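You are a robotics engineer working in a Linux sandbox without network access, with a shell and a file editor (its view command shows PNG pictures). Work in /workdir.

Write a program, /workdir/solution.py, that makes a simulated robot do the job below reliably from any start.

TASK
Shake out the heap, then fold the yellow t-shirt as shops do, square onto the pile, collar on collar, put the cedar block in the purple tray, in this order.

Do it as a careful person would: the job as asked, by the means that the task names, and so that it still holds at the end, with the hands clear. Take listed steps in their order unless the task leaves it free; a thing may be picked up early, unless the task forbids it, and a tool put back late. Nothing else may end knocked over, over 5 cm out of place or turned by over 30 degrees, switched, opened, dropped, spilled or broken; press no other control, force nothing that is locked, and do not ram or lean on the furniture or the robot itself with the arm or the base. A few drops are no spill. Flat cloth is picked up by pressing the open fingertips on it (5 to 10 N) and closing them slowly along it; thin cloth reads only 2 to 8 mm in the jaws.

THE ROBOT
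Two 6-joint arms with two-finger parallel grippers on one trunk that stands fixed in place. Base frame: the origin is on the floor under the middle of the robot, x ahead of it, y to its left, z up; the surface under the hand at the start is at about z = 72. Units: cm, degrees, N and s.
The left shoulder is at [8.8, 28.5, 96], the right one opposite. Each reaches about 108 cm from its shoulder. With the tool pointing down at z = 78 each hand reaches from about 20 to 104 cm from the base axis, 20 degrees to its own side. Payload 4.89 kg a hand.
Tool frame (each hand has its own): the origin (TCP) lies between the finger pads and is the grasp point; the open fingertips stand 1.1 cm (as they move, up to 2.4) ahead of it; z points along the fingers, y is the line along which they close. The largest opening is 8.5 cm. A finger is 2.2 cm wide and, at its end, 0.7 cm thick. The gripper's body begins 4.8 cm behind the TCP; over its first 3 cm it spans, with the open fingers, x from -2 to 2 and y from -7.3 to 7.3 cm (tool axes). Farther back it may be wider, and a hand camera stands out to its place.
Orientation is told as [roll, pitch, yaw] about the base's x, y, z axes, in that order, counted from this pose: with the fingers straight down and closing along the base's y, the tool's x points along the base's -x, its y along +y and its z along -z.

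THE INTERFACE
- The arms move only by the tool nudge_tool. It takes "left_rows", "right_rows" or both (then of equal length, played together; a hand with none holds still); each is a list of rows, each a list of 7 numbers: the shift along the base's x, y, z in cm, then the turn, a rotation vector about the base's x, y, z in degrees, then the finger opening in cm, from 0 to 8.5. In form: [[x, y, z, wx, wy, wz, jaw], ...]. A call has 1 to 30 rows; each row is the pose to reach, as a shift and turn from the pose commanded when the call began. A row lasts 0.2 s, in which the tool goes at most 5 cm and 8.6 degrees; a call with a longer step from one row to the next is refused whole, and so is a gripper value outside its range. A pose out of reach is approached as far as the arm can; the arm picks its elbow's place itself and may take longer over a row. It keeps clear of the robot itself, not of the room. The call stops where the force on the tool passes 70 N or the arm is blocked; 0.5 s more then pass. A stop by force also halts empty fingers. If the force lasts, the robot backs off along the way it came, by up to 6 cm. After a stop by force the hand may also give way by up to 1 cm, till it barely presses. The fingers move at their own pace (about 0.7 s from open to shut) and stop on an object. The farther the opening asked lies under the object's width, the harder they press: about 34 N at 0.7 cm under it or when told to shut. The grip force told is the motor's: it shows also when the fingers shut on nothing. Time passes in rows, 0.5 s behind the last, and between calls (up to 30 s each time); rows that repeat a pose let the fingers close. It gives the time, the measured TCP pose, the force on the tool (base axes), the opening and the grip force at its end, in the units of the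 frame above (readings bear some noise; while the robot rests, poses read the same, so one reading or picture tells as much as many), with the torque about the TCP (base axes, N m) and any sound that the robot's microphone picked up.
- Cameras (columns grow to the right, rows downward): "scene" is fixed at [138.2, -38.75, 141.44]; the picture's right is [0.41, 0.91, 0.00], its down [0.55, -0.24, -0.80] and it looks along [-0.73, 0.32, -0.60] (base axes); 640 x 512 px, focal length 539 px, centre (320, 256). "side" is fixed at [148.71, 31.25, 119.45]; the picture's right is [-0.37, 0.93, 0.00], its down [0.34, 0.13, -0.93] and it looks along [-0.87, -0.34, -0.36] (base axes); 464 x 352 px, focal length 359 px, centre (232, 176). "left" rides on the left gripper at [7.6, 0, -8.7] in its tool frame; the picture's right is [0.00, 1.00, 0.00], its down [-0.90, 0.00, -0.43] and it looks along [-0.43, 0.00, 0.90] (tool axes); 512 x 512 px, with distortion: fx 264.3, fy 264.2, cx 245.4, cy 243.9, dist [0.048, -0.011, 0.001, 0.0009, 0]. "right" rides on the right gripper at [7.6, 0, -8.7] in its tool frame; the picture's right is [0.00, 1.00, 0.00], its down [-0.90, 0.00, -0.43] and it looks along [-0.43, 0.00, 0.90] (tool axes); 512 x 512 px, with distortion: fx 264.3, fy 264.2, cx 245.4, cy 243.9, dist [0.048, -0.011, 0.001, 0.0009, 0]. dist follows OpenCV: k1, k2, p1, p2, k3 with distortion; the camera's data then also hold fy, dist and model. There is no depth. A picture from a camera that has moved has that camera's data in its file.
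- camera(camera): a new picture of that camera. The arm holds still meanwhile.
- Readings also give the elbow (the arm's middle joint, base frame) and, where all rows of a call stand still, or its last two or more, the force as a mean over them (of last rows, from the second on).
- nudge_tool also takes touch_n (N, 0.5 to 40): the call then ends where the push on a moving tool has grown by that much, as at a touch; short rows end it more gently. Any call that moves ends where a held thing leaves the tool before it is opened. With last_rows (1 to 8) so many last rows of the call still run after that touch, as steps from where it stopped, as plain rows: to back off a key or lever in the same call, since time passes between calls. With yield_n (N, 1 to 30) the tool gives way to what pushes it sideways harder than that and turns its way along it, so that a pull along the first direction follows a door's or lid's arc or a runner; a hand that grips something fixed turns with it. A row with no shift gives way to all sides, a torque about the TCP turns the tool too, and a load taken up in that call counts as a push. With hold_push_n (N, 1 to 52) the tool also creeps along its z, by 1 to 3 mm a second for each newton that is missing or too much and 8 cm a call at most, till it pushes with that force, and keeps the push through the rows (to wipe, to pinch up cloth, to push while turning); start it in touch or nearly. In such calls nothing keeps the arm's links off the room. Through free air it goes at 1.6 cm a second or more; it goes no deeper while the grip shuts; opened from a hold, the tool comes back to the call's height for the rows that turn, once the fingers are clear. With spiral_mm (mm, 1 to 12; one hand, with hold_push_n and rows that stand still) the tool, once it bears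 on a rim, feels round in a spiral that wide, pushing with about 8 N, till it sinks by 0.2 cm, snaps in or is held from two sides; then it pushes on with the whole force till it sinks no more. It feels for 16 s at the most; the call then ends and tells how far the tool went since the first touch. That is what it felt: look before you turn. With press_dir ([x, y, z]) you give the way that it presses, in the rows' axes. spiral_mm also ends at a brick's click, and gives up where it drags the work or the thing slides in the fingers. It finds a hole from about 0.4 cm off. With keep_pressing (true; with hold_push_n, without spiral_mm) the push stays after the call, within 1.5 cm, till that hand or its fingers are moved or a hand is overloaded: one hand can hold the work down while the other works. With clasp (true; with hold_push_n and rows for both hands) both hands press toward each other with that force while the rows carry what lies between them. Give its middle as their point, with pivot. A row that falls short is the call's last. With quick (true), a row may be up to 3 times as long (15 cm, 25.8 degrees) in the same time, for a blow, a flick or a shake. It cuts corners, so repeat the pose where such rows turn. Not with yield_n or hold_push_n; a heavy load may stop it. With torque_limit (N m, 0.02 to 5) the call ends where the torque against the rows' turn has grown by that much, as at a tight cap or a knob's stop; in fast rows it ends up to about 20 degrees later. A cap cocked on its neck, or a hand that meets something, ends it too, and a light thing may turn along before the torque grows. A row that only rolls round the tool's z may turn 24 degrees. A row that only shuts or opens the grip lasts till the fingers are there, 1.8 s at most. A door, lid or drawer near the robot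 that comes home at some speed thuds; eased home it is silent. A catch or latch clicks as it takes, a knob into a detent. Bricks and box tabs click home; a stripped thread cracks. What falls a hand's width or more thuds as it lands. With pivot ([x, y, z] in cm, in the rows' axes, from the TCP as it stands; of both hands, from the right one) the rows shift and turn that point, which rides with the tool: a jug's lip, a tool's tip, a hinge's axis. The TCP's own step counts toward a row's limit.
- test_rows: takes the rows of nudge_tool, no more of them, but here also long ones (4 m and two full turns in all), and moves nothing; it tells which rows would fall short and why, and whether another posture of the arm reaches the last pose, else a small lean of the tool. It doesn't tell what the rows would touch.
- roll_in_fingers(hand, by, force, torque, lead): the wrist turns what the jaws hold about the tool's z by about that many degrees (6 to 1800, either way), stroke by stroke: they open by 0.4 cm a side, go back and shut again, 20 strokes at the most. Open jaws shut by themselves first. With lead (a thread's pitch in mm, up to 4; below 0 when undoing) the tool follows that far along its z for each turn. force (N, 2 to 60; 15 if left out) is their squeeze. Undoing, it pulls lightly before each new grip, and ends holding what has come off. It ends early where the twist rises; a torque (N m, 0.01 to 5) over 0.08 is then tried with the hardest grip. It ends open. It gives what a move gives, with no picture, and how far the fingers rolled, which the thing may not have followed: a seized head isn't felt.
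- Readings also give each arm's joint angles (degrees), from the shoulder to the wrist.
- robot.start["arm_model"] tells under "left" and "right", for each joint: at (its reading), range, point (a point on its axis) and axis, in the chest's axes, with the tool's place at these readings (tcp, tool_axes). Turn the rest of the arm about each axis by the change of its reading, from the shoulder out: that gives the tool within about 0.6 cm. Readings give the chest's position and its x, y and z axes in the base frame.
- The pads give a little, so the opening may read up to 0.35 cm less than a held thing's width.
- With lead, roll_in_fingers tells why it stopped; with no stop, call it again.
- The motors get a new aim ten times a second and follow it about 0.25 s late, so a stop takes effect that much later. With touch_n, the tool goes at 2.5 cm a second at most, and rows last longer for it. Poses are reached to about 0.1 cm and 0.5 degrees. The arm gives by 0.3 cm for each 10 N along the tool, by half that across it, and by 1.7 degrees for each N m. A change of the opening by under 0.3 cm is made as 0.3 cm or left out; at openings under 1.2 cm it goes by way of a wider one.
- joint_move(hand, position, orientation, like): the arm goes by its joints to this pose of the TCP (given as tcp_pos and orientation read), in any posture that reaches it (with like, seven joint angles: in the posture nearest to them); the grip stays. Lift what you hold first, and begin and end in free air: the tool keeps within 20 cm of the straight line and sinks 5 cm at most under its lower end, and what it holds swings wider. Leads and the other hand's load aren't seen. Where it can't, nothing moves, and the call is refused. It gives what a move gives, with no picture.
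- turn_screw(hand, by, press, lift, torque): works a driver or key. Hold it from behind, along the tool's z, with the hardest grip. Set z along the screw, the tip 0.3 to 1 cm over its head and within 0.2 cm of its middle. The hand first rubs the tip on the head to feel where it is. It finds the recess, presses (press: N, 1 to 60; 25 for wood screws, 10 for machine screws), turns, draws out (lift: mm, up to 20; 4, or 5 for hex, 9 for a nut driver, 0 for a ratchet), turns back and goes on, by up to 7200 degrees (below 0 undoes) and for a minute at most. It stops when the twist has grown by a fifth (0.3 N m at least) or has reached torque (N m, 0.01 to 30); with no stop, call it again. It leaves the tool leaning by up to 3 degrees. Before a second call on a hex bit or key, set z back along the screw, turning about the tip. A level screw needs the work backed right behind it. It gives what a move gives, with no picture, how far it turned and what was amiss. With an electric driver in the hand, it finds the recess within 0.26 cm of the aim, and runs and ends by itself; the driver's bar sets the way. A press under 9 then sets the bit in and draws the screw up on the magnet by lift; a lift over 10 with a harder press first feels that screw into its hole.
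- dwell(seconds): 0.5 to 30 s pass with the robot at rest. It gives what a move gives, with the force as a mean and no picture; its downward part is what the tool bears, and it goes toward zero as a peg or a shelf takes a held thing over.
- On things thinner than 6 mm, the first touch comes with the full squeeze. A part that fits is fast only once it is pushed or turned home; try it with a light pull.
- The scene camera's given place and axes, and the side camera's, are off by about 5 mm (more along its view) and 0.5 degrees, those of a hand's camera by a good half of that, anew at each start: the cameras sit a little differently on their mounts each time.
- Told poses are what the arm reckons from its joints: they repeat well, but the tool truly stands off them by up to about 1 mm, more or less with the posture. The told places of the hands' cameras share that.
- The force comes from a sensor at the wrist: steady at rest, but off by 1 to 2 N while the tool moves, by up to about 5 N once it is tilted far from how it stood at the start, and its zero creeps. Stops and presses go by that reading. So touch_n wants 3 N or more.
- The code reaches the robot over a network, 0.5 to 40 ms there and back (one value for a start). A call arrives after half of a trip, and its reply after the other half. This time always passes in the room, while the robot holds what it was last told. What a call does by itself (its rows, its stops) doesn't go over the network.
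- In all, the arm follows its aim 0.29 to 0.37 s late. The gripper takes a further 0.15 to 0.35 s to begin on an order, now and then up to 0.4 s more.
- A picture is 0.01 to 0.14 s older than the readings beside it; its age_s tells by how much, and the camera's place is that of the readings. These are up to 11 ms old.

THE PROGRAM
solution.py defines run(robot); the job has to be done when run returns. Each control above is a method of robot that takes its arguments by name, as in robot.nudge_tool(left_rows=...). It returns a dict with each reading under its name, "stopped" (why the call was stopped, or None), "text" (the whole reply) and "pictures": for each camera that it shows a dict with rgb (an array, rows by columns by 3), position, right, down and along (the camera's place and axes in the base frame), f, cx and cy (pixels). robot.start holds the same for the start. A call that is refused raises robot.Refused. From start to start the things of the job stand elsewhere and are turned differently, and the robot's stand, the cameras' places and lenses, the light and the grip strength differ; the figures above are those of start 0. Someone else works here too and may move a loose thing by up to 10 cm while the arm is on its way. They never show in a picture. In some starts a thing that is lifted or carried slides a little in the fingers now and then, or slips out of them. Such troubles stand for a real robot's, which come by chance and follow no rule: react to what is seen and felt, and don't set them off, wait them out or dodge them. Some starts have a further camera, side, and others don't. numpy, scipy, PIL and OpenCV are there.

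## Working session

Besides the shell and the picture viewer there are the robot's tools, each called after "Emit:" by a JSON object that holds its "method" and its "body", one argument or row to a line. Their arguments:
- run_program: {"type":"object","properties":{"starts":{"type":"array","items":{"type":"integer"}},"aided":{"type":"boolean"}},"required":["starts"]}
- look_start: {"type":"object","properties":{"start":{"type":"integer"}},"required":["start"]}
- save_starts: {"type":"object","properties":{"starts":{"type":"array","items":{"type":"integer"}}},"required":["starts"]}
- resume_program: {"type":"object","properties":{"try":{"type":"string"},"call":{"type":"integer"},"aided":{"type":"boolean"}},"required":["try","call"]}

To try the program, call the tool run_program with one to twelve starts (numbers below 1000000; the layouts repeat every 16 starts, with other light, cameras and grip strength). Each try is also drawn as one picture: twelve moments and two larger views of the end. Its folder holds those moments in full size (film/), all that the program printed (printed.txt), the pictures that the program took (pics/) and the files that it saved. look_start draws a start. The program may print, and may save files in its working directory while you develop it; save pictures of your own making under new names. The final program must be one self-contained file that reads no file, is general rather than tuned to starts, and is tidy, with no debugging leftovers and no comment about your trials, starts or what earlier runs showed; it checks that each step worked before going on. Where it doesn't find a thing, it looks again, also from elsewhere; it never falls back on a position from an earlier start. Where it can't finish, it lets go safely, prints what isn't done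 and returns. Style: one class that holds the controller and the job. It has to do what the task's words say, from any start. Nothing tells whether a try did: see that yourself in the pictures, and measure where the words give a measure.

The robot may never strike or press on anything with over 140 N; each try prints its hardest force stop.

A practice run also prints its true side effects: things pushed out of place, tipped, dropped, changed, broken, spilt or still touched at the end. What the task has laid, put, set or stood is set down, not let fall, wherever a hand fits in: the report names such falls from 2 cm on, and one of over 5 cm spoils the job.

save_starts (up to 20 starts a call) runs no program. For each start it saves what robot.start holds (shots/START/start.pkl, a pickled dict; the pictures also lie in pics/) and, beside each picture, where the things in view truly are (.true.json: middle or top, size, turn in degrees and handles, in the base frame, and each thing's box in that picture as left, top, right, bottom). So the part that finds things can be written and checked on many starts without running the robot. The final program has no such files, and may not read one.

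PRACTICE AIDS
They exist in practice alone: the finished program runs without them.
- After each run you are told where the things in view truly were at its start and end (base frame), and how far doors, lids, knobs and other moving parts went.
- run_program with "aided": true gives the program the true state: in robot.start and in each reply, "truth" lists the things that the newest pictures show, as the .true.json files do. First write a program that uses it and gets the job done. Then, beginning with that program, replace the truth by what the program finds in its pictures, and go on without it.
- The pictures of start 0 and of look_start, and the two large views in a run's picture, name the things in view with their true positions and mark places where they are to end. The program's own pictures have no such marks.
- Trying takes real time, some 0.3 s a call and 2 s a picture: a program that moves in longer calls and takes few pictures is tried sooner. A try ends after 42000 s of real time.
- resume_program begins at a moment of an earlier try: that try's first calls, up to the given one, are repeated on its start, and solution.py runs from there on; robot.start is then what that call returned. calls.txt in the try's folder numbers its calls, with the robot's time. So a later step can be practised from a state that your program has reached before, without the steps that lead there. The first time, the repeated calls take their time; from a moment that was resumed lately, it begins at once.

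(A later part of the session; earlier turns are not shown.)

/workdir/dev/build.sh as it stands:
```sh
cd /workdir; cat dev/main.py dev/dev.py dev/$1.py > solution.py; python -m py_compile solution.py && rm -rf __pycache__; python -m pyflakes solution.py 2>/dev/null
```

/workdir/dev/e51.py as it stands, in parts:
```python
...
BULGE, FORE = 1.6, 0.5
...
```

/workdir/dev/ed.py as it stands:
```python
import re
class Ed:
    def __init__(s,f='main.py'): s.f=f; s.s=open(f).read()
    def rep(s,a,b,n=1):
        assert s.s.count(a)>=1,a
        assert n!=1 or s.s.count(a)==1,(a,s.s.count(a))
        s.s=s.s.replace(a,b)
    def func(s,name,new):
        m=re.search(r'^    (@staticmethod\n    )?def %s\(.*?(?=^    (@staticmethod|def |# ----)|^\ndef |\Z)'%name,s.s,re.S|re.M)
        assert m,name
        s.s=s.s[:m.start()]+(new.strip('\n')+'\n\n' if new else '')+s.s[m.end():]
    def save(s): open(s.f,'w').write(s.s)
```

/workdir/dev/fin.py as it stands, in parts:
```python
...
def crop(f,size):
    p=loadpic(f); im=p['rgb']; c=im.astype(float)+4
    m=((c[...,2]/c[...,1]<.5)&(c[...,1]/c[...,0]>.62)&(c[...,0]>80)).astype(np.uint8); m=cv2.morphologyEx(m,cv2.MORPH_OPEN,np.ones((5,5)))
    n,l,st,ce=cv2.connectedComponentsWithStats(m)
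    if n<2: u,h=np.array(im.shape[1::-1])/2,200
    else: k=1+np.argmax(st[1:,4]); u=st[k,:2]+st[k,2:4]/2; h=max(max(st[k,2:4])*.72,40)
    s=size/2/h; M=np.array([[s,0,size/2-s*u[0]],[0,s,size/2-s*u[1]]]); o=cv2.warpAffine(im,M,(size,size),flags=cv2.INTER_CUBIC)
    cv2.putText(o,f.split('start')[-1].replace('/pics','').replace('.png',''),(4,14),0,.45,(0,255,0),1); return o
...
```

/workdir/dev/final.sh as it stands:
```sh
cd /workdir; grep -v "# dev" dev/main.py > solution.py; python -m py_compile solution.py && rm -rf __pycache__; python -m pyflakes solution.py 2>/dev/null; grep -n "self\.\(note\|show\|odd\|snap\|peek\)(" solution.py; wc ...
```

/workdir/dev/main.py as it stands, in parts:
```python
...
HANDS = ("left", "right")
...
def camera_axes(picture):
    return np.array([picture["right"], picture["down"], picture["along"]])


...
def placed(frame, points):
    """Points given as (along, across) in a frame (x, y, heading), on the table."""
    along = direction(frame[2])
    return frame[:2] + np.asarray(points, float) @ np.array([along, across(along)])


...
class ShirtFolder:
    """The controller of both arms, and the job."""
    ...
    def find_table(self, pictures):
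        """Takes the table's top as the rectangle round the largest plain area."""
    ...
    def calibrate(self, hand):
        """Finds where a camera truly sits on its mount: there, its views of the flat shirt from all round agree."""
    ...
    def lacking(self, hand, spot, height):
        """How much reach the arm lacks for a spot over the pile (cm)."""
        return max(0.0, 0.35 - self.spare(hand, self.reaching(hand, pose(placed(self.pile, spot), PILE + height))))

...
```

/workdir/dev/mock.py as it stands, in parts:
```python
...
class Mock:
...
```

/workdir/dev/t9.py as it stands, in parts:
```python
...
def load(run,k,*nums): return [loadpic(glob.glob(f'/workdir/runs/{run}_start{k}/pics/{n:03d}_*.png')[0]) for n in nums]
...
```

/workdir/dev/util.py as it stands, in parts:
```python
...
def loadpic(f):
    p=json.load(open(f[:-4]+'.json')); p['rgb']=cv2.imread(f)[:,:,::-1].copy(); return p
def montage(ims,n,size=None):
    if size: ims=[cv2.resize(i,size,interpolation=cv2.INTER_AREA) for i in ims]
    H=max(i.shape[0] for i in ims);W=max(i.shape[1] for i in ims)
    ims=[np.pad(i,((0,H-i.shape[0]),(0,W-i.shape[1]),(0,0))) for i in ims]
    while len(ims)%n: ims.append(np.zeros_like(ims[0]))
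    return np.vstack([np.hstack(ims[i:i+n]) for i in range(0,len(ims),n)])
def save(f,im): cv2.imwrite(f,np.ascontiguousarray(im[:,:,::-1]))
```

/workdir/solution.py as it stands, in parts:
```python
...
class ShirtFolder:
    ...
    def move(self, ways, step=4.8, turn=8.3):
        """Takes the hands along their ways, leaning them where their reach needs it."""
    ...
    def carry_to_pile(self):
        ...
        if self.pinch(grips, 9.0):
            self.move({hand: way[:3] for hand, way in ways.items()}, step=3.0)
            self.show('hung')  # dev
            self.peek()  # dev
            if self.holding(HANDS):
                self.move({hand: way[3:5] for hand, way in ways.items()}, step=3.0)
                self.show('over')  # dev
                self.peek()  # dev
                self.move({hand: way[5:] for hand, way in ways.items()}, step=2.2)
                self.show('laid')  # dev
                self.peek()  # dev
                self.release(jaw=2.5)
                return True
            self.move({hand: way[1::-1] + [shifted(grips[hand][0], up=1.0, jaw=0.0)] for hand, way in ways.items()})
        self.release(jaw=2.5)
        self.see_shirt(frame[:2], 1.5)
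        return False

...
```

```bash
cd /workdir; cat > dev/var.sh <<'EOF'
# var.sh END LOW BULGE BEGIN
cd /workdir; sh dev/build.sh r11; sed -i "s/-spots\[far\]\[0\] - 1.0,/-spots[far][0] - $1,/; s/(end + 1.0, spots/(end + $1, spots/; s/(hang - 3.0)/(hang - $2)/; s/1.6 \* f \* (1 - f)/$3 * f * (1 - f)/; s/length \/ 2 - 0.4,/length \/ 2 + $4,/" solution.py
EOF
sh dev/var.sh 0.7 3.9 1.6 -0.4; diff solution.py dev/main.py | grep "^<" | head -4
```

```text
<         begin, end, skew = length / 2 + -0.4, -spots[far][0] - 0.7, 0.35 * (facing - 1) * side
<         ahead = self.allowance + self.lacking(far, (end + 0.7, spots[far][1]), 2.4) * np.array([-0.45, 0.2 * side])
<                 stops.append((first + drawn * (last - first), PILE + 1.6 + (1 - f) * (hang - 3.9), turn, 0.5 + f / 2))
< import time
```

Emit:
{"method": "resume_program", "body": {
  "try": "034_start661",
  "call": 104
}}

```text
start 661: the program ran to its end; ended at 237 s after 24 calls; force stops 0; side effects: none; picture: runs/037_start661/film.png
truly, at the start (base frame, cm): yellow t-shirt middle [68.9, 38.9, 75.2], its own corners (two of the hem, then the upper outer ends) [[67.5, 46.7, 72.1], [69.1, 39.6, 72.1], [59.6, 32.9, 72.1], [75.9, 45.2, 72.1]], the middle of its top edge [67.5, 30.3, 72.5], 21% lying open; cedar block middle [88.9, 32.3, 73.1], turned 97.0 degrees; purple tray top [94.3, -35.0, 72.6], turned 90.0 degrees; yellow cleaning cloth middle [27.7, 72.7, 88.1], its own corners [[38.1, 80.7, 88.2], [18.4, 81.3, 88.1], [17.7, 65.4, 88.1], [37.3, 64.8, 88.1]], 100% lying open; folded red t-shirt middle [77.2, -35.5, 75.7], turned 91.0 degrees
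truly, at the end (base frame, cm): yellow t-shirt middle [78.5, -35.6, 78.3], its own corners (two of the hem, then the upper outer ends) [[70.2, -40.5, 77.4], [71.1, -32.1, 77.7], [73.4, -31.7, 78.8], [75.4, -38.1, 78.1]], the middle of its top edge [68.8, -35.3, 77.2], 25% lying open; cedar block middle [88.9, 32.3, 73.1], turned 97.0 degrees; purple tray top [94.3, -35.0, 72.6], turned 90.0 degrees; folded red t-shirt middle [77.2, -35.5, 75.7], turned 91.0 degrees; folded blue t-shirt middle [77.7, -34.9, 73.6], turned 89.0 degrees; order board middle [81.5, -35.0, 73.5], turned 90.0 degrees; yellow cleaning cloth middle [27.7, 72.7, 88.1], its own corners [[38.1, 80.7, 88.2], [18.4, 81.3, 88.1], [17.7, 65.4, 88.1], [37.3, 64.8, 88.1]], 100% lying open
package [74.5, 0.9, -181.4] [21.8, 17.8] 0.08
on pile [-0.9, 0.4] 1.57 [22.2, 18.0] 0.12 [[-1.5, 0.1], [0.3, -0.9]] 1.01
```

Emit:
{"method": "resume_program", "body": {
  "try": "034_start646",
  "call": 103
}}

```text
start 646: the program ran to its end; ended at 233 s after 24 calls; force stops 0; side effects: none; picture: runs/038_start646/film.png
truly, at the start (base frame, cm): yellow t-shirt middle [71.9, 33.7, 75.2], its own corners (two of the hem, then the upper outer ends) [[71.4, 41.6, 72.1], [72.3, 34.4, 72.1], [62.1, 28.7, 72.1], [79.6, 39.3, 72.1]], the middle of its top edge [69.7, 25.3, 72.5], 20% lying open; cedar block middle [92.7, 31.5, 73.1], turned 62.0 degrees; purple tray top [94.3, -40.0, 72.6], turned 90.0 degrees; yellow cleaning cloth middle [27.7, 67.7, 88.1], its own corners [[38.1, 75.7, 88.2], [18.4, 76.3, 88.1], [17.7, 60.4, 88.1], [37.3, 59.8, 88.1]], 100% lying open
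truly, at the end (base frame, cm): yellow t-shirt middle [77.7, -40.8, 78.2], its own corners (two of the hem, then the upper outer ends) [[69.4, -45.5, 77.1], [70.6, -37.4, 77.5], [73.4, -36.0, 78.1], [71.9, -45.1, 78.5]], the middle of its top edge [66.0, -41.0, 76.8], 27% lying open; cedar block middle [92.7, 31.5, 73.1], turned 62.0 degrees; purple tray top [94.3, -40.0, 72.6], turned 90.0 degrees; folded red t-shirt middle [77.2, -40.5, 75.7], turned 91.0 degrees; yellow cleaning cloth middle [27.7, 67.7, 88.1], its own corners [[38.1, 75.7, 88.2], [18.4, 76.3, 88.1], [17.7, 60.4, 88.1], [37.3, 59.8, 88.1]], 100% lying open; folded blue t-shirt middle [77.7, -39.9, 73.6], turned 89.0 degrees; order board middle [81.5, -40.0, 73.5], turned 90.0 degrees
package [74.7, 1.2, -178.2] [21.9, 18.3] 0.08
on pile [0.8, 0.4] 0.45 [23.8, 18.3] 0.11 [[1.3, 0.1], [-0.2, -0.8]] 1.06
```

```bash
cd /workdir; sh dev/var.sh 0.8 3.0 1.6 0.4; python - <<'EOF'
s=open('/workdir/solution.py').read()
a="                self.move({hand: way[5:] for hand, way in ways.items()}, step=2.2)\n"
b="""                for i, j in ((5, 6), (6, 8), (8, 11), (11, 16), (16, 21)):
                    self.move({hand: way[i:j] for hand, way in ways.items()}, step=2.2); self.peek()
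                self.move({hand: way[21:] for hand, way in ways.items()}, step=2.2)
"""
assert a in s
open('/workdir/solution.py','w').write(s.replace(a,b))
EOF
```

```text
(no output)
```

Emit:
{"method": "resume_program", "body": {
  "try": "034_start661",
  "call": 104
}}

```text
start 661: the program ran to its end; ended at 239 s after 35 calls; force stops 0; side effects: none; picture: runs/039_start661/film.png
truly, at the start (base frame, cm): yellow t-shirt middle [68.9, 38.9, 75.2], its own corners (two of the hem, then the upper outer ends) [[67.5, 46.7, 72.1], [69.1, 39.6, 72.1], [59.6, 32.9, 72.1], [75.9, 45.2, 72.1]], the middle of its top edge [67.5, 30.3, 72.5], 21% lying open; cedar block middle [88.9, 32.3, 73.1], turned 97.0 degrees; purple tray top [94.3, -35.0, 72.6], turned 90.0 degrees; yellow cleaning cloth middle [27.7, 72.7, 88.1], its own corners [[38.1, 80.7, 88.2], [18.4, 81.3, 88.1], [17.7, 65.4, 88.1], [37.3, 64.8, 88.1]], 100% lying open; folded red t-shirt middle [77.2, -35.5, 75.7], turned 91.0 degrees
truly, at the end (base frame, cm): yellow t-shirt middle [78.7, -35.6, 78.2], its own corners (two of the hem, then the upper outer ends) [[70.6, -39.7, 77.5], [71.6, -32.2, 78.2], [74.5, -31.9, 78.3], [75.8, -38.0, 78.3]], the middle of its top edge [66.9, -35.2, 76.9], 26% lying open; cedar block middle [88.9, 32.3, 73.1], turned 97.0 degrees; purple tray top [94.3, -35.0, 72.6], turned 90.0 degrees; folded red t-shirt middle [77.2, -35.5, 75.7], turned 91.0 degrees; folded blue t-shirt middle [77.7, -34.9, 73.6], turned 89.0 degrees; order board middle [81.5, -35.0, 73.5], turned 90.0 degrees; yellow cleaning cloth middle [27.7, 72.7, 88.1], its own corners [[38.1, 80.7, 88.2], [18.4, 81.3, 88.1], [17.7, 65.4, 88.1], [37.3, 64.8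, 88.1]], 100% lying open
package [74.5, 1.0, -181.1] [21.8, 17.8] 0.08
on pile [0.0, 0.2] -2.64 [23.5, 17.8] 0.1 [[-0.0, -0.5], [0.6, -0.6]] 0.66
```

Emit:
{"method": "resume_program", "body": {
  "try": "034_start646",
  "call": 103
}}

```text
start 646: the program ran to its end; ended at 238 s after 34 calls; force stops 0; side effects: none; picture: runs/040_start646/film.png
truly, at the start (base frame, cm): yellow t-shirt middle [71.9, 33.7, 75.2], its own corners (two of the hem, then the upper outer ends) [[71.4, 41.6, 72.1], [72.3, 34.4, 72.1], [62.1, 28.7, 72.1], [79.6, 39.3, 72.1]], the middle of its top edge [69.7, 25.3, 72.5], 20% lying open; cedar block middle [92.7, 31.5, 73.1], turned 62.0 degrees; purple tray top [94.3, -40.0, 72.6], turned 90.0 degrees; yellow cleaning cloth middle [27.7, 67.7, 88.1], its own corners [[38.1, 75.7, 88.2], [18.4, 76.3, 88.1], [17.7, 60.4, 88.1], [37.3, 59.8, 88.1]], 100% lying open
truly, at the end (base frame, cm): yellow t-shirt middle [77.7, -40.5, 78.3], its own corners (two of the hem, then the upper outer ends) [[69.9, -45.6, 77.1], [71.1, -36.5, 77.9], [73.1, -35.6, 78.6], [73.3, -45.3, 79.0]], the middle of its top edge [66.0, -40.7, 76.7], 27% lying open; cedar block middle [92.7, 31.5, 73.1], turned 62.0 degrees; purple tray top [94.3, -40.0, 72.6], turned 90.0 degrees; folded red t-shirt middle [77.2, -40.5, 75.7], turned 91.0 degrees; yellow cleaning cloth middle [27.7, 67.7, 88.1], its own corners [[38.1, 75.7, 88.2], [18.4, 76.3, 88.1], [17.7, 60.4, 88.1], [37.3, 59.8, 88.1]], 100% lying open; folded blue t-shirt middle [77.7, -39.9, 73.6], turned 89.0 degrees; order board middle [81.5, -40.0, 73.5], turned 90.0 degrees
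package [74.7, 1.1, -178.3] [22.0, 18.3] 0.08
on pile [0.9, 0.4] -0.96 [23.8, 18.5] 0.1 [[1.2, 0.1], [-0.2, -0.5]] 0.87
```

```bash
cd /workdir; cat > dev/t48.py <<'EOF'
import sys; sys.path.insert(0,'/workdir/dev')
from fin import *
ims=[]
for d in sys.argv[1:]:
    fs=[f for f in sorted(glob.glob(f'runs/{d}/pics/*.png')) if '000_' not in f]
    sc=[f for f in fs if 'scene' in f or 'side' in f][-8:]
    hand=[f for f in fs if 'left' in f or 'right' in f][-1]
    ims+=[crop(f,360) for f in sc[:5]+[sc[-1],hand]]+[np.zeros((360,360,3),np.uint8)]
save('dev/o.png',montage(ims,4))
EOF
python dev/t48.py 039_start661 040_start646
```

```text
(no output)
```

View /workdir/dev/o.png

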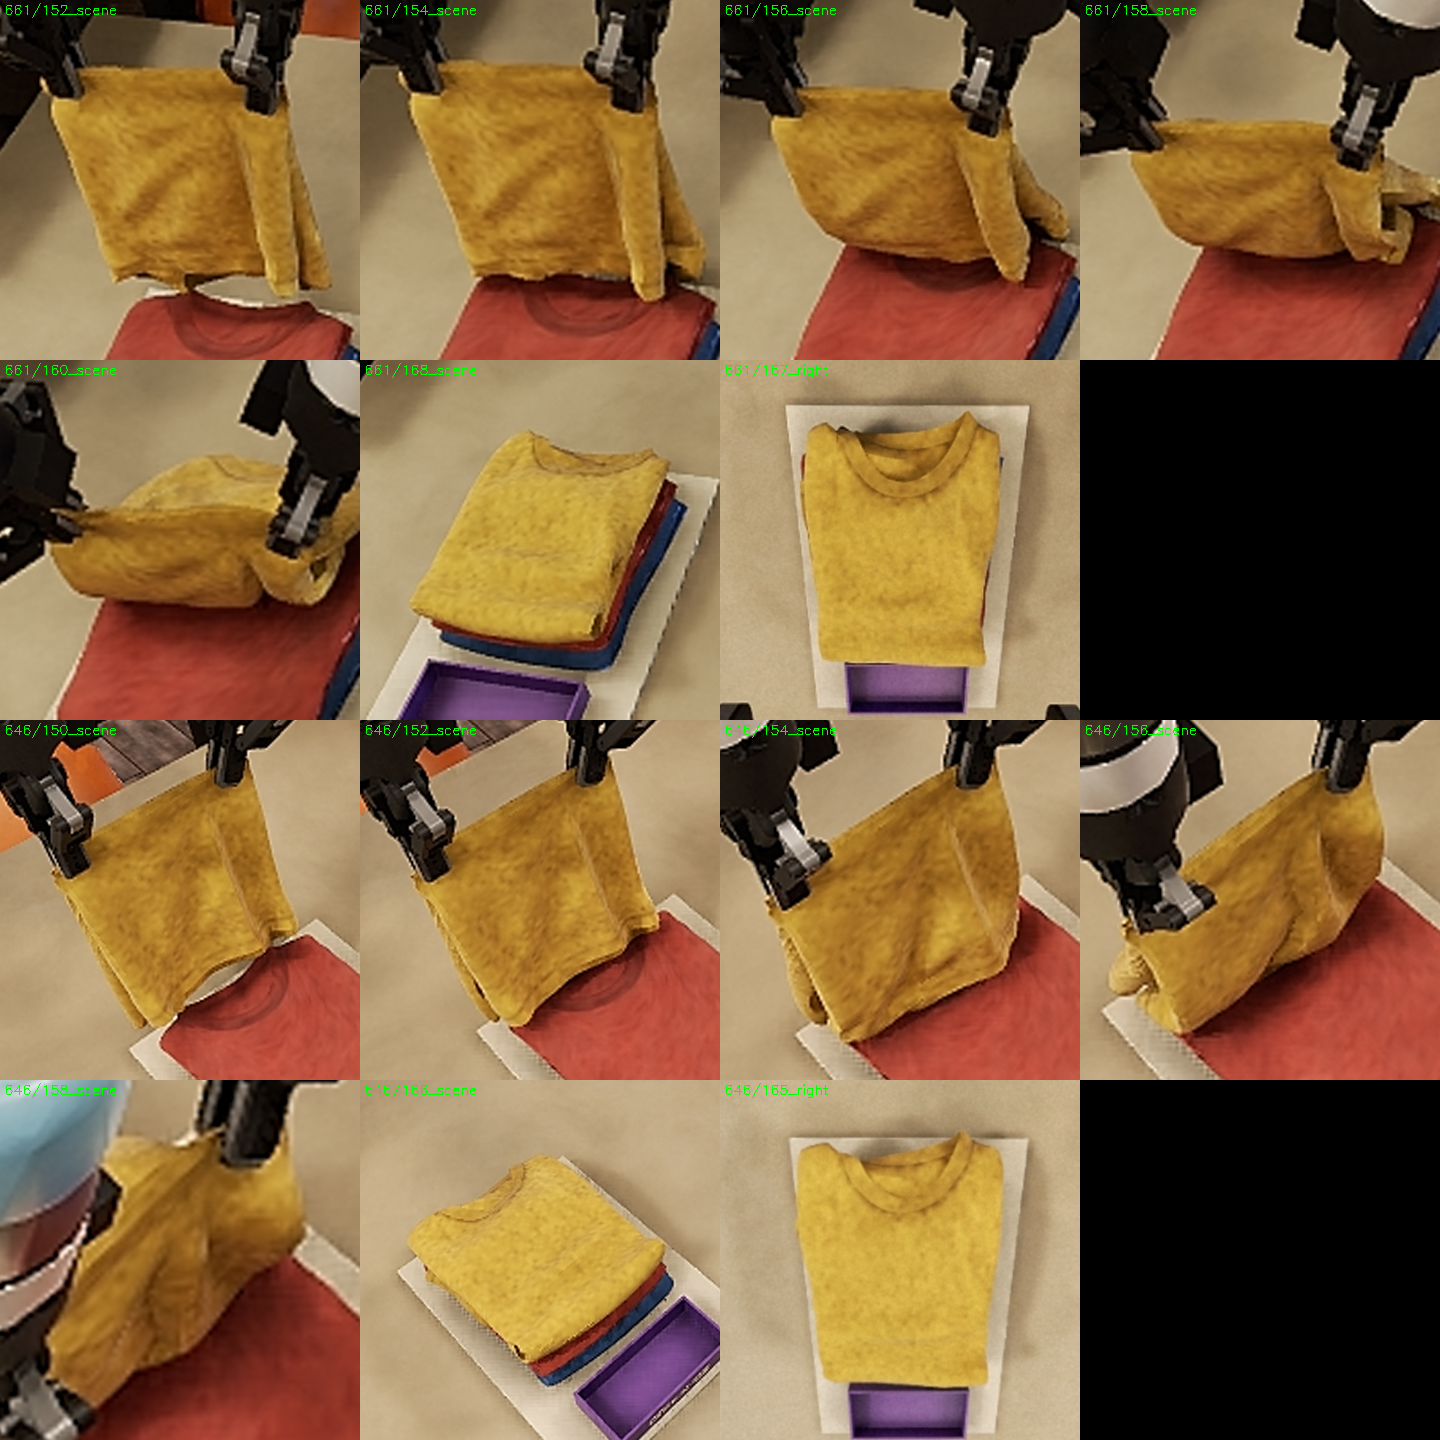

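```bash
cd /workdir/dev; cat > e58.py <<'EOF'
from ed import Ed
e=Ed()
e.rep("""        begin, end, skew = length / 2 - 0.4, -spots[far][0] - 1.0, 0.35 * (facing - 1) * side
""","""        early, skew = self.lacking(far, spots[far] * (-1.0, 1.0), 2.4), 0.35 * (facing - 1) * side
        begin, end = length / 2 - 0.4 * facing - 0.7 * early, -spots[far][0] - 0.85 - 0.5 * early
""")
e.rep("""        ahead = self.allowance + self.lacking(far, (end + 1.0, spots[far][1]), 2.4) * np.array([-0.45, 0.2 * side])
""","""        shift = self.allowance + (0.0, 0.2 * side * early)
""")
e.rep("self.note('short', short, ahead,","self.note('short', short, early,")
e.rep("placed(self.pile, ahead + [","placed(self.pile, shift + [")
e.save()
EOF
python e58.py; awk 'length>120 && !/# dev/' main.py; timeout 550 python t5.py 210 211 217 221 213 | grep "carry\|<<<\|Error"; cd ..; sh dev/final.sh; cp dev/main.py dev/main_041.py
```

```text
   carry        t313.1 gap   3.4 spare   0.6 twist  110 
   carry        t314.9 gap   2.3 spare   0.6 twist  114 
   carry        t312.1 gap   7.0 spare   0.3 twist  110 
   carry        t314.9 gap   2.7 spare   0.6 twist  113 
   carry        t311.9 gap   7.0 spare   0.6 twist  107 
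1238 solution.py
```

Emit:
{"method": "run_program", "body": {
  "starts": [672,674,675,676,677,679,680,681,683,685,686,688]
}}

```text
start 672: the program ran to its end; ended at 288 s after 137 calls; force stops 0; side effects: none; picture: runs/041_start672/film.png
truly, at the start (base frame, cm): yellow t-shirt middle [60.6, 37.8, 75.2], its own corners (two of the hem, then the upper outer ends) [[57.6, 45.2, 72.1], [60.7, 38.6, 72.1], [52.8, 30.0, 72.1], [66.1, 45.5, 72.1]], the middle of its top edge [61.1, 29.1, 72.5], 20% lying open; cedar block middle [82.2, 29.1, 73.1], turned 70.0 degrees; purple tray top [84.3, -40.0, 72.6], turned 90.0 degrees; folded red t-shirt middle [67.2, -40.5, 75.7], turned 91.0 degrees; folded blue t-shirt middle [67.7, -39.9, 73.6], turned 89.0 degrees
truly, at the end (base frame, cm): yellow t-shirt middle [67.9, -40.6, 78.2], its own corners (two of the hem, then the upper outer ends) [[59.5, -45.8, 77.1], [61.7, -36.7, 78.5], [63.4, -35.7, 78.4], [63.0, -43.9, 78.6]], the middle of its top edge [56.2, -40.5, 76.9], 28% lying open; cedar block middle [84.6, -39.9, 73.7], turned 90.0 degrees; purple tray top [84.3, -40.0, 72.6], turned 90.0 degrees; folded red t-shirt middle [67.2, -40.5, 75.7], turned 91.0 degrees; yellow cleaning cloth middle [17.7, 67.7, 88.1], its own corners [[28.1, 75.7, 88.2], [8.4, 76.3, 88.1], [7.7, 60.4, 88.1], [27.3, 59.8, 88.1]], 100% lying open; folded blue t-shirt middle [67.7, -39.9, 73.6], turned 89.0 degrees; order board middle [71.5, -40.0, 73.5], turned 90.0 degrees

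start 674: the program ran to its end; ended at 275 s after 135 calls; force stops 0; side effects: none; picture: runs/041_start674/film.png
truly, at the start (base frame, cm): yellow t-shirt middle [68.1, 33.0, 75.2], its own corners (two of the hem, then the upper outer ends) [[68.7, 40.9, 72.1], [68.5, 33.6, 72.1], [57.6, 29.5, 72.1], [76.5, 37.3, 72.1]], the middle of its top edge [64.6, 25.0, 72.5], 21% lying open; cedar block middle [92.2, 31.0, 73.1], turned 110.0 degrees; purple tray top [94.3, -40.0, 72.6], turned 90.0 degrees; folded red t-shirt middle [77.2, -40.5, 75.7], turned 91.0 degrees
truly, at the end (base frame, cm): yellow t-shirt middle [77.3, -40.6, 78.1], its own corners (two of the hem, then the upper outer ends) [[69.2, -47.4, 77.2], [70.8, -37.3, 77.7], [74.0, -37.4, 78.4], [71.0, -43.6, 77.7]], the middle of its top edge [65.3, -39.5, 75.7], 29% lying open; cedar block middle [94.4, -39.8, 73.7], turned 90.0 degrees; purple tray top [94.3, -40.0, 72.6], turned 90.0 degrees; yellow cleaning cloth middle [27.7, 67.7, 88.1], its own corners [[38.1, 75.7, 88.2], [18.4, 76.3, 88.1], [17.7, 60.4, 88.1], [37.3, 59.8, 88.1]], 100% lying open

start 675: the program ran to its end; ended at 247 s after 114 calls; force stops 0; side effects: none; picture: runs/041_start675/film.png
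truly, at the start (base frame, cm): yellow t-shirt middle [64.2, -18.2, 75.2], its own corners (two of the hem, then the upper outer ends) [[62.5, -25.9, 72.1], [63.7, -18.7, 72.1], [75.0, -16.1, 72.1], [55.3, -21.4, 72.1]], the middle of its top edge [68.7, -10.7, 72.5], 21% lying open; cedar block middle [37.6, -9.8, 73.1], turned -61.0 degrees; purple tray top [37.6, 60.1, 72.6], turned -90.0 degrees; folded red t-shirt middle [54.7, 60.6, 75.7], turned -89.0 degrees; folded blue t-shirt middle [54.1, 60.0, 73.6], turned -91.0 degrees; order board middle [50.4, 60.1, 73.5], turned -90.0 degrees
truly, at the end (base frame, cm): yellow t-shirt middle [53.3, 59.7, 78.1], its own corners (two of the hem, then the upper outer ends) [[61.2, 65.3, 77.6], [60.8, 54.8, 77.7], [58.6, 56.9, 77.5], [56.0, 64.9, 77.9]], the middle of its top edge [65.3, 59.8, 76.9], 28% lying open; cedar block middle [37.8, 60.1, 73.7], turned -90.0 degrees; purple tray top [37.6, 60.1, 72.6], turned -90.0 degrees; folded red t-shirt middle [54.6, 60.6, 75.7], turned -89.0 degrees; order board middle [50.4, 60.1, 73.5], turned -90.0 degrees; folded blue t-shirt middle [54.1, 60.0, 73.6], turned -91.0 degrees

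start 676: the program ran to its end; ended at 309 s after 147 calls; force stops 0; side effects: none; picture: runs/041_start676/film.png
truly, at the start (base frame, cm): yellow t-shirt middle [71.4, -30.2, 75.2], its own corners (two of the hem, then the upper outer ends) [[70.9, -38.1, 72.1], [71.0, -30.8, 72.1], [81.8, -26.5, 72.1], [63.1, -34.8, 72.1]], the middle of its top edge [74.7, -22.1, 72.5], 21% lying open; cedar block middle [45.3, -25.9, 73.1], turned -71.0 degrees; purple tray top [40.8, 45.6, 72.6], turned -90.0 degrees
truly, at the end (base frame, cm): yellow t-shirt middle [57.5, 46.5, 78.1], its own corners (two of the hem, then the upper outer ends) [[65.3, 52.2, 77.3], [65.1, 42.6, 77.6], [61.3, 43.9, 77.7], [61.9, 52.0, 77.8]], the middle of its top edge [69.8, 46.4, 77.0], 28% lying open; cedar block middle [40.9, 45.7, 73.7], turned 90.0 degrees; purple tray top [40.8, 45.6, 72.6], turned -90.0 degrees; folded red t-shirt middle [57.9, 46.2, 75.7], turned -89.0 degrees; order board middle [53.6, 45.6, 73.5], turned -90.0 degrees; folded blue t-shirt middle [57.3, 45.5, 73.6], turned -91.0 degrees

start 677: the program ran to its end; ended at 323 s after 162 calls; force stops 0; side effects: none; picture: runs/041_start677/film.png
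truly, at the start (base frame, cm): yellow t-shirt middle [68.9, 38.9, 75.2], its own corners (two of the hem, then the upper outer ends) [[67.5, 46.7, 72.1], [69.1, 39.6, 72.1], [59.6, 32.9, 72.1], [75.9, 45.2, 72.1]], the middle of its top edge [67.5, 30.3, 72.5], 21% lying open; cedar block middle [88.9, 32.3, 73.1], turned 97.0 degrees; purple tray top [94.3, -35.0, 72.6], turned 90.0 degrees; folded red t-shirt middle [77.2, -35.5, 75.7], turned 91.0 degrees; folded blue t-shirt middle [77.7, -34.9, 73.6], turned 89.0 degrees; yellow cleaning cloth middle [27.7, 72.7, 88.1], its own corners [[38.1, 80.7, 88.2], [18.4, 81.3, 88.1], [17.7, 65.4, 88.1], [37.3, 64.8, 88.1]], 100% lying open
truly, at the end (base frame, cm): yellow t-shirt middle [78.8, -35.7, 78.2], its own corners (two of the hem, then the upper outer ends) [[69.6, -40.4, 77.5], [72.6, -30.7, 78.4], [76.5, -31.6, 79.3], [75.0, -39.9, 78.1]], the middle of its top edge [67.3, -36.5, 76.9], 27% lying open; cedar block middle [94.6, -35.1, 73.7], turned -91.0 degrees; purple tray top [94.3, -35.0, 72.6], turned 90.0 degrees; yellow cleaning cloth middle [27.7, 72.7, 88.1], its own corners [[38.1, 80.7, 88.2], [18.4, 81.3, 88.1], [17.7, 65.4, 88.1], [37.3, 64.8, 88.1]], 100% lying open
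Setback: an arm was held up: stopped in row 7 (right hand): the held thing left the tool; the commanded pose is now the measured one

start 679: the program ran to its end; ended at 286 s after 134 calls; force stops 0; side effects: none; picture: runs/041_start679/film.png
truly, at the start (base frame, cm): yellow t-shirt middle [71.0, 32.5, 75.2], its own corners (two of the hem, then the upper outer ends) [[69.5, 40.3, 72.1], [71.2, 33.2, 72.1], [61.8, 26.3, 72.1], [77.9, 39.0, 72.1]], the middle of its top edge [69.8, 23.9, 72.5], 21% lying open; cedar block middle [93.7, 29.6, 73.1], turned 106.0 degrees; purple tray top [94.3, -40.0, 72.6], turned 90.0 degrees; folded red t-shirt middle [77.2, -40.5, 75.7], turned 91.0 degrees
truly, at the end (base frame, cm): yellow t-shirt middle [77.7, -40.1, 78.2], its own corners (two of the hem, then the upper outer ends) [[68.7, -44.4, 77.9], [70.4, -38.2, 77.9], [71.5, -34.9, 78.4], [74.2, -44.3, 79.1]], the middle of its top edge [66.1, -40.1, 76.9], 27% lying open; cedar block middle [94.3, -40.2, 73.7], turned 90.0 degrees; purple tray top [94.3, -40.0, 72.6], turned 90.0 degrees; yellow cleaning cloth middle [27.7, 67.7, 88.1], its own corners [[38.1, 75.7, 88.2], [18.4, 76.3, 88.1], [17.7, 60.4, 88.1], [37.3, 59.8, 88.1]], 100% lying open

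start 680: the program ran to its end; ended at 311 s after 155 calls; force stops 0; side effects: none; picture: runs/041_start680/film.png
truly, at the start (base frame, cm): yellow t-shirt middle [72.2, 37.8, 75.2], its own corners (two of the hem, then the upper outer ends) [[72.1, 45.7, 72.1], [72.6, 38.4, 72.1], [62.1, 33.3, 72.1], [80.2, 42.9, 72.1]], the middle of its top edge [69.5, 29.5, 72.5], 21% lying open; cedar block middle [91.9, 36.6, 73.1], turned 90.0 degrees; purple tray top [94.3, -35.0, 72.6], turned 90.0 degrees
truly, at the end (base frame, cm): yellow t-shirt middle [78.5, -35.6, 78.3], its own corners (two of the hem, then the upper outer ends) [[71.2, -40.7, 78.4], [72.7, -32.4, 78.0], [74.7, -30.9, 78.2], [74.6, -40.7, 78.4]], the middle of its top edge [66.5, -35.8, 77.0], 27% lying open; cedar block middle [94.5, -35.0, 73.7], turned 90.0 degrees; purple tray top [94.3, -35.0, 72.6], turned 90.0 degrees; yellow cleaning cloth middle [27.7, 72.7, 88.1], its own corners [[38.1, 80.7, 88.2], [18.4, 81.3, 88.1], [17.7, 65.4, 88.1], [37.3, 64.8, 88.1]], 100% lying open
Setback: an arm was held up: stopped in row 15 (right hand): the held thing left the tool; the commanded pose is now the measured one

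start 681: the program ran to its end; ended at 274 s after 131 calls; force stops 0; side effects: none; picture: runs/041_start681/film.png
truly, at the start (base frame, cm): yellow t-shirt middle [71.4, 32.4, 75.2], its own corners (two of the hem, then the upper outer ends) [[72.7, 40.3, 72.1], [71.9, 33.0, 72.1], [60.8, 29.6, 72.1], [80.1, 36.2, 72.1]], the middle of its top edge [67.5, 24.7, 72.5], 21% lying open; cedar block middle [95.6, 30.4, 73.1], turned 71.0 degrees; purple tray top [98.0, -40.4, 72.6], turned 89.0 degrees; folded red t-shirt middle [80.8, -40.5, 75.7], turned 90.0 degrees; yellow cleaning cloth middle [32.7, 67.7, 88.1], its own corners [[43.1, 75.7, 88.2], [23.4, 76.3, 88.1], [22.7, 60.4, 88.1], [42.3, 59.8, 88.1]], 100% lying open; folded blue t-shirt middle [81.4, -39.9, 73.6], turned 87.0 degrees; order board middle [85.2, -40.1, 73.5], turned 89.0 degrees
truly, at the end (base frame, cm): yellow t-shirt middle [82.2, -40.6, 78.5], its own corners (two of the hem, then the upper outer ends) [[76.4, -46.1, 77.6], [75.2, -37.4, 77.4], [78.0, -36.6, 77.8], [79.7, -44.4, 78.4]], the middle of its top edge [73.0, -41.7, 76.9], 25% lying open; cedar block middle [98.2, -40.5, 73.7], turned 90.0 degrees; purple tray top [98.0, -40.4, 72.6], turned 89.0 degrees; yellow cleaning cloth middle [32.7, 67.7, 88.1], its own corners [[43.1, 75.7, 88.2], [23.4, 76.3, 88.1], [22.7, 60.4, 88.1], [42.3, 59.8, 88.1]], 100% lying open

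start 683: the program ran to its end; ended at 275 s after 137 calls; force stops 0; side effects: none; picture: runs/041_start683/film.png
truly, at the start (base frame, cm): yellow t-shirt middle [89.3, -43.6, 75.2], its own corners (two of the hem, then the upper outer ends) [[88.3, -51.5, 72.1], [88.9, -44.2, 72.1], [99.9, -40.6, 72.1], [80.8, -47.6, 72.1]], the middle of its top edge [93.1, -35.8, 72.5], 21% lying open; cedar block middle [61.0, -32.3, 73.1], turned -100.0 degrees; purple tray top [60.9, 35.3, 72.6], turned -91.0 degrees
truly, at the end (base frame, cm): yellow t-shirt middle [77.4, 36.3, 78.1], its own corners (two of the hem, then the upper outer ends) [[85.9, 39.1, 78.2], [86.7, 32.5, 77.4], [81.1, 32.2, 78.2], [80.9, 41.7, 78.1]], the middle of its top edge [88.0, 36.7, 77.4], 26% lying open; cedar block middle [61.0, 35.5, 73.7], turned -90.0 degrees; purple tray top [60.9, 35.3, 72.6], turned -91.0 degrees; order board middle [73.7, 35.2, 73.5], turned -91.0 degrees

start 685: the program ran to its end; ended at 323 s after 149 calls; force stops 0; side effects: none; picture: runs/041_start685/film.png
truly, at the start (base frame, cm): yellow t-shirt middle [71.3, -22.1, 75.2], its own corners (two of the hem, then the upper outer ends) [[69.6, -29.8, 72.1], [70.8, -22.6, 72.1], [82.1, -20.0, 72.1], [62.4, -25.3, 72.1]], the middle of its top edge [75.8, -14.6, 72.5], 21% lying open; cedar block middle [41.9, -13.6, 73.1], turned -97.0 degrees; purple tray top [40.7, 55.0, 72.6], turned -90.0 degrees
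truly, at the end (base frame, cm): yellow t-shirt middle [56.8, 55.8, 78.2], its own corners (two of the hem, then the upper outer ends) [[65.4, 59.8, 77.3], [65.2, 52.2, 77.9], [61.7, 53.1, 78.9], [57.5, 61.1, 79.1]], the middle of its top edge [68.5, 56.1, 76.9], 27% lying open; cedar block middle [40.8, 55.0, 73.7], turned -90.0 degrees; purple tray top [40.7, 55.0, 72.6], turned -90.0 degrees; folded red t-shirt middle [57.8, 55.5, 75.7], turned -89.0 degrees; order board middle [53.5, 55.0, 73.5], turned -90.0 degrees; folded blue t-shirt middle [57.3, 54.9, 73.6], turned -91.0 degrees

start 686: the program ran to its end; ended at 277 s after 134 calls; force stops 0; side effects: none; picture: runs/041_start686/film.png
truly, at the start (base frame, cm): yellow t-shirt middle [92.4, -41.1, 75.2], its own corners (two of the hem, then the upper outer ends) [[93.0, -49.0, 72.1], [92.0, -41.8, 72.1], [102.1, -35.9, 72.1], [84.8, -46.8, 72.1]], the middle of its top edge [94.4, -32.7, 72.5], 21% lying open; cedar block middle [63.2, -34.1, 73.1], turned -94.0 degrees; purple tray top [60.7, 35.0, 72.6], turned -90.0 degrees; order board middle [73.5, 35.0, 73.5], turned -90.0 degrees; folded red t-shirt middle [77.8, 35.5, 75.7], turned -89.0 degrees; folded blue t-shirt middle [77.3, 34.9, 73.6], turned -91.0 degrees
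truly, at the end (base frame, cm): yellow t-shirt middle [77.1, 35.7, 78.1], its own corners (two of the hem, then the upper outer ends) [[85.2, 41.2, 77.2], [85.0, 31.5, 77.2], [80.8, 30.0, 79.5], [80.1, 38.7, 78.5]], the middle of its top edge [88.6, 36.4, 77.0], 27% lying open; cedar block middle [60.8, 34.9, 73.7], turned -91.0 degrees; purple tray top [60.7, 35.0, 72.6], turned -90.0 degrees; order board middle [73.5, 35.0, 73.5], turned -90.0 degrees

start 688: the program ran to its end; ended at 298 s after 140 calls; force stops 0; side effects: none; picture: runs/041_start688/film.png
truly, at the start (base frame, cm): yellow t-shirt middle [60.6, 37.8, 75.2], its own corners (two of the hem, then the upper outer ends) [[57.6, 45.2, 72.1], [60.7, 38.6, 72.1], [52.8, 30.0, 72.1], [66.1, 45.5, 72.1]], the middle of its top edge [61.1, 29.1, 72.5], 20% lying open; cedar block middle [82.2, 29.1, 73.1], turned 70.0 degrees; purple tray top [84.3, -40.0, 72.6], turned 90.0 degrees; folded red t-shirt middle [67.2, -40.5, 75.7], turned 91.0 degrees; folded blue t-shirt middle [67.7, -39.9, 73.6], turned 89.0 degrees
truly, at the end (base frame, cm): yellow t-shirt middle [68.3, -40.5, 78.2], its own corners (two of the hem, then the upper outer ends) [[59.1, -44.8, 77.6], [60.3, -37.6, 78.1], [66.1, -36.6, 77.9], [64.0, -44.2, 77.8]], the middle of its top edge [57.6, -40.4, 77.6], 24% lying open; cedar block middle [84.3, -39.9, 73.7], turned 90.0 degrees; purple tray top [84.3, -40.0, 72.6], turned 90.0 degrees; folded red t-shirt middle [67.2, -40.5, 75.7], turned 91.0 degrees; yellow cleaning cloth middle [17.7, 67.7, 88.1], its own corners [[28.1, 75.7, 88.2], [8.4, 76.3, 88.1], [7.7, 60.4, 88.1], [27.3, 59.8, 88.1]], 100% lying open; folded blue t-shirt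 middle [67.7, -39.9, 73.6], turned 89.0 degrees; order board middle [71.5, -40.0, 73.5], turned 90.0 degrees
```

```bash
cd /workdir; python dev/judge.py 041
```

```text
  672 ( 0) looks 1 off [0.4 0. ] yaw   0.8 size [ 0.4 -0.3] hollow 0.10 worst edge 0.6 sticks out 0.9
  674 ( 2) looks 1 off [1.2 0.3] yaw   1.1 size [0.9 0.8] hollow 0.11 worst edge 1.5 sticks out 1.3
  675 ( 3) looks 1 off [-0.4 -1.1] yaw   0.9 size [-0.3  0.4] hollow 0.09 worst edge 1.1 sticks out 0.8
  676 ( 4) looks 1 off [0.7 0.1] yaw   2.1 size [-0.1 -0.9] hollow 0.07 worst edge 0.8 sticks out 0.5
  677 ( 5) looks 1 off [0.1 0.1] yaw   0.4 size [ 0.2 -0.1] hollow 0.08 worst edge 0.2 sticks out 0.6
  679 ( 7) looks 1 off [ 0.7 -0.5] yaw  -0.8 size [ 0.6 -1.4] hollow 0.09 worst edge 1.2 sticks out 1.0
  680 ( 8) looks 1 off [-0.5  0.1] yaw   3.0 size [ 0.7 -0.7] hollow 0.11 worst edge 0.5 sticks out 0.9
  681 ( 9) looks 1 off [-1.   0.7] yaw   6.5 size [-0.4 -1. ] hollow 0.07 worst edge 1.9 sticks out 0.5
  683 (11) looks 1 off [-0.2  0.2] yaw  -0.0 size [-0.3 -0.4] hollow 0.09 worst edge 0.5 sticks out 0.7
  685 (13) looks 1 off [ 0.  -0.2] yaw   0.8 size [-0.7 -1.1] hollow 0.07 worst edge 0.8 sticks out 0.4
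  686 (14) looks 1 off [-0.2  0.8] yaw   1.7 size [-0.7 -0.3] hollow 0.08 worst edge 0.9 sticks out 0.8
  688 ( 0) looks 1 off [-0.7  0.6] yaw  -0.9 size [-1.2 -1.1] hollow 0.07 worst edge 1.3 sticks out 0.7
```

View /workdir/dev/o.png

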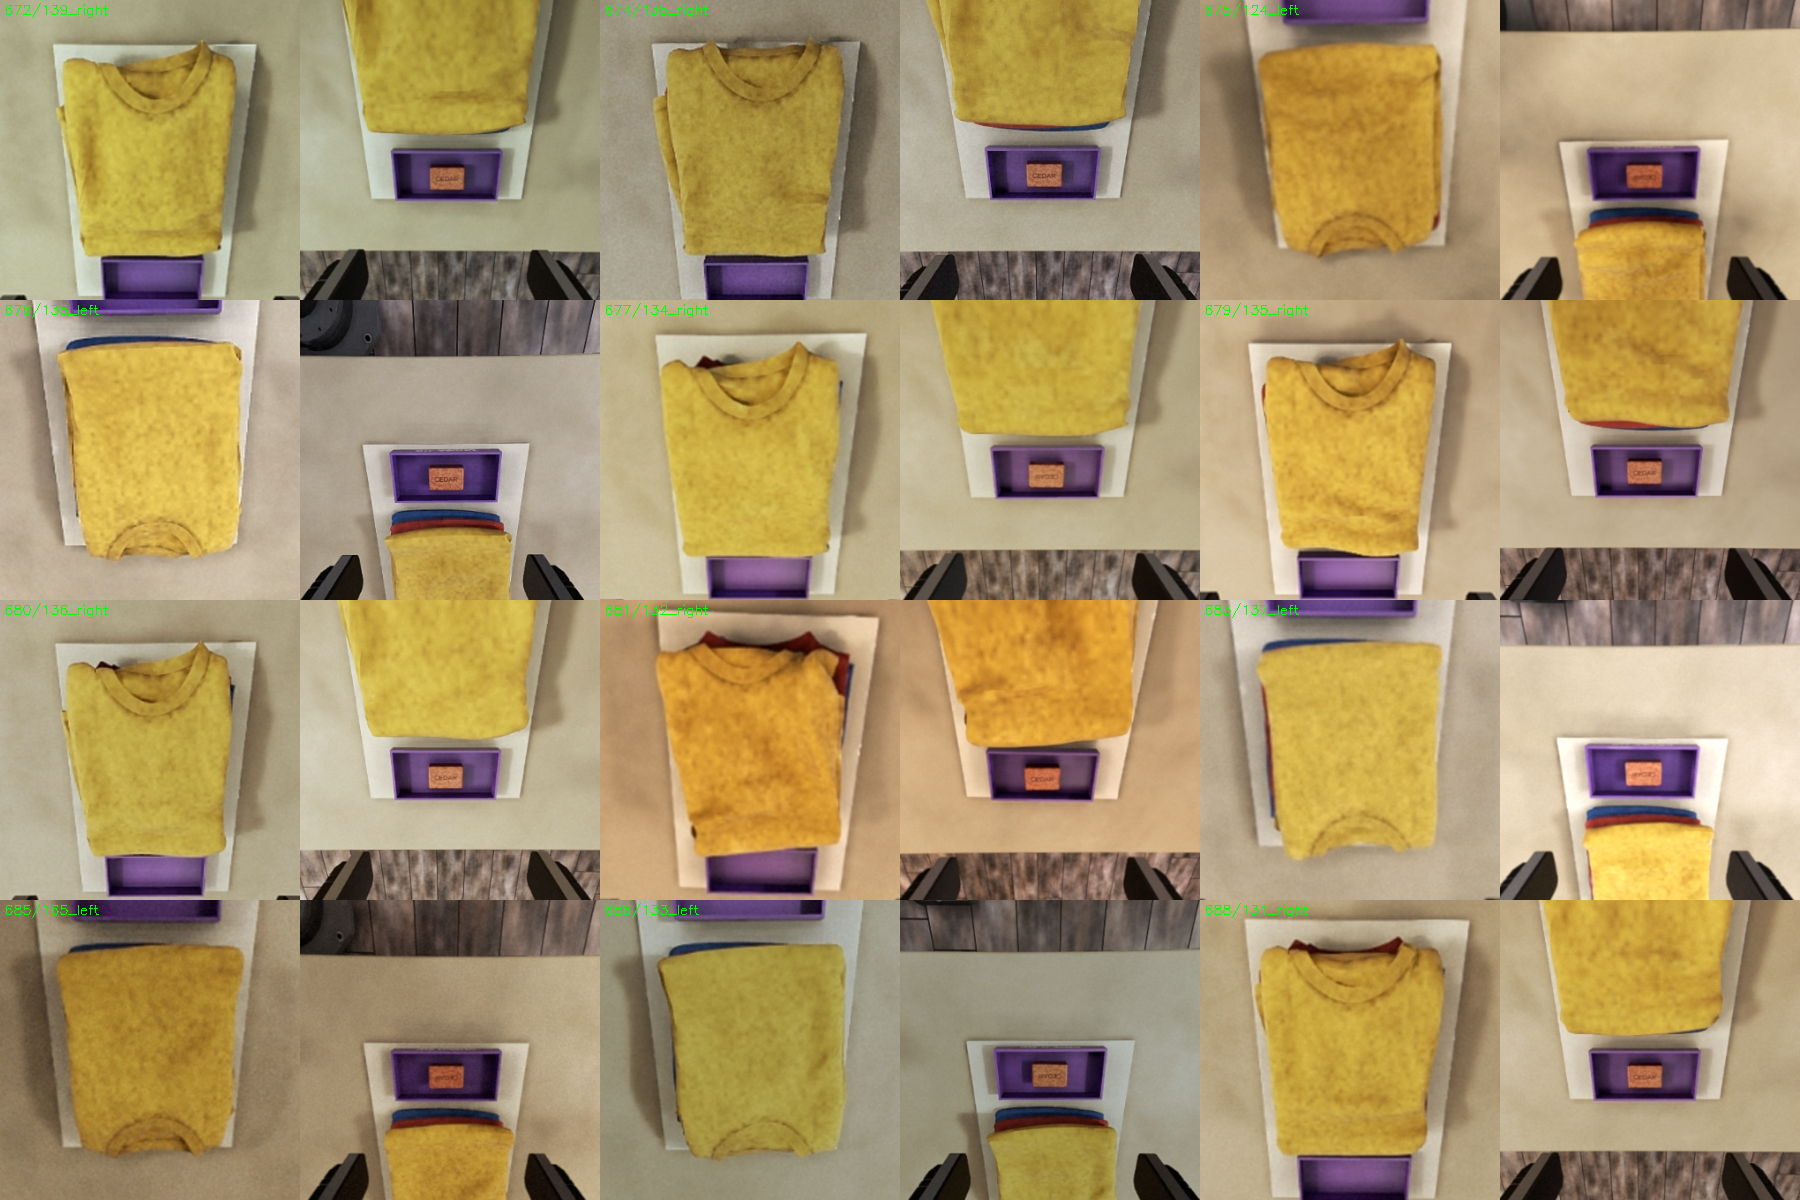

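```bash
cd /workdir; cat > dev/t49.py <<'EOF'
import sys; sys.path.insert(0,'/workdir/dev')
from mock import *
from fin import *
def mounts(d,b):
    fs=[f for f in sorted(glob.glob(d+'/pics/*.png')) if '000_' not in f and ('left' in f or 'right' in f)]
    keep=b.travel,b.pictures
    b.travel=lambda *a:None; b.shirt=b.table
    for i,f in enumerate(fs):
        if json.load(open(f[:-4]+'.json'))['right'][1]<-.5:
            h='left' if 'left' in f else 'right'; q=[loadpic(x) for x in fs[i-2:i+1]]; b.mounts[h]=np.zeros(3)
            b.pictures=lambda hs:[q.pop(0)]; b.calibrate(h)
    b.travel,b.pictures=keep
def fixed(b,f):
    p=loadpic(f); return {**p,'position':p['position']+b.mounts['left' if 'left' in f else 'right']@camera_axes(p)}
if __name__=='__main__':
  for d in sys.argv[1:]:
    k=int(d.split('start')[1]); b=ShirtFolder(Mock(k%16)); d='runs/'+d
    b.find_table([loadpic(f) for f in [f for f in sorted(glob.glob(d+'/pics/*.png')) if '000_' not in f][:4]]); mounts(d,b)
    print(k,':',tuple((b.mounts[h]*10).round(1).tolist() for h in HANDS))
EOF
python dev/t49.py 041_start681 034_start505; sed -n 84,112p runs/041_start681/calls.txt; grep -h "open" runs/034_start505/log.txt | head -1
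```

```text
681 : ([-0.5, -0.7, 9.5], [5.1, -2.5, 4.4])
505 : ([1.1, -0.2, -1.9], [1.1, -1.1, -5.1])
84 174.3 s camera
85 174.3 s camera
86 178.3 s nudge_tool
87 179.5 s nudge_tool
88 181.9 s nudge_tool
89 186.5 s nudge_tool
90 188.7 s nudge_tool
91 192.1 s nudge_tool
92 192.1 s camera
93 192.1 s camera
94 195.5 s nudge_tool
95 195.5 s camera
96 199.2 s nudge_tool
97 200.4 s nudge_tool
98 203.1 s nudge_tool
99 205.8 s nudge_tool
100 209.3 s nudge_tool
101 213.2 s nudge_tool
102 216.0 s nudge_tool
103 221.1 s nudge_tool
104 221.1 s camera
105 223.4 s nudge_tool
106 223.4 s camera
107 226.6 s nudge_tool
108 226.6 s camera
109 228.3 s nudge_tool
110 231.1 s nudge_tool
111 233.5 s nudge_tool
112 236.9 s nudge_tool
[ 1915 203.2] open 19 [[-7.2, 28.9], [-16.1, 36.0], [-23.3, 39.1], [-32.4, 41.0]]
```

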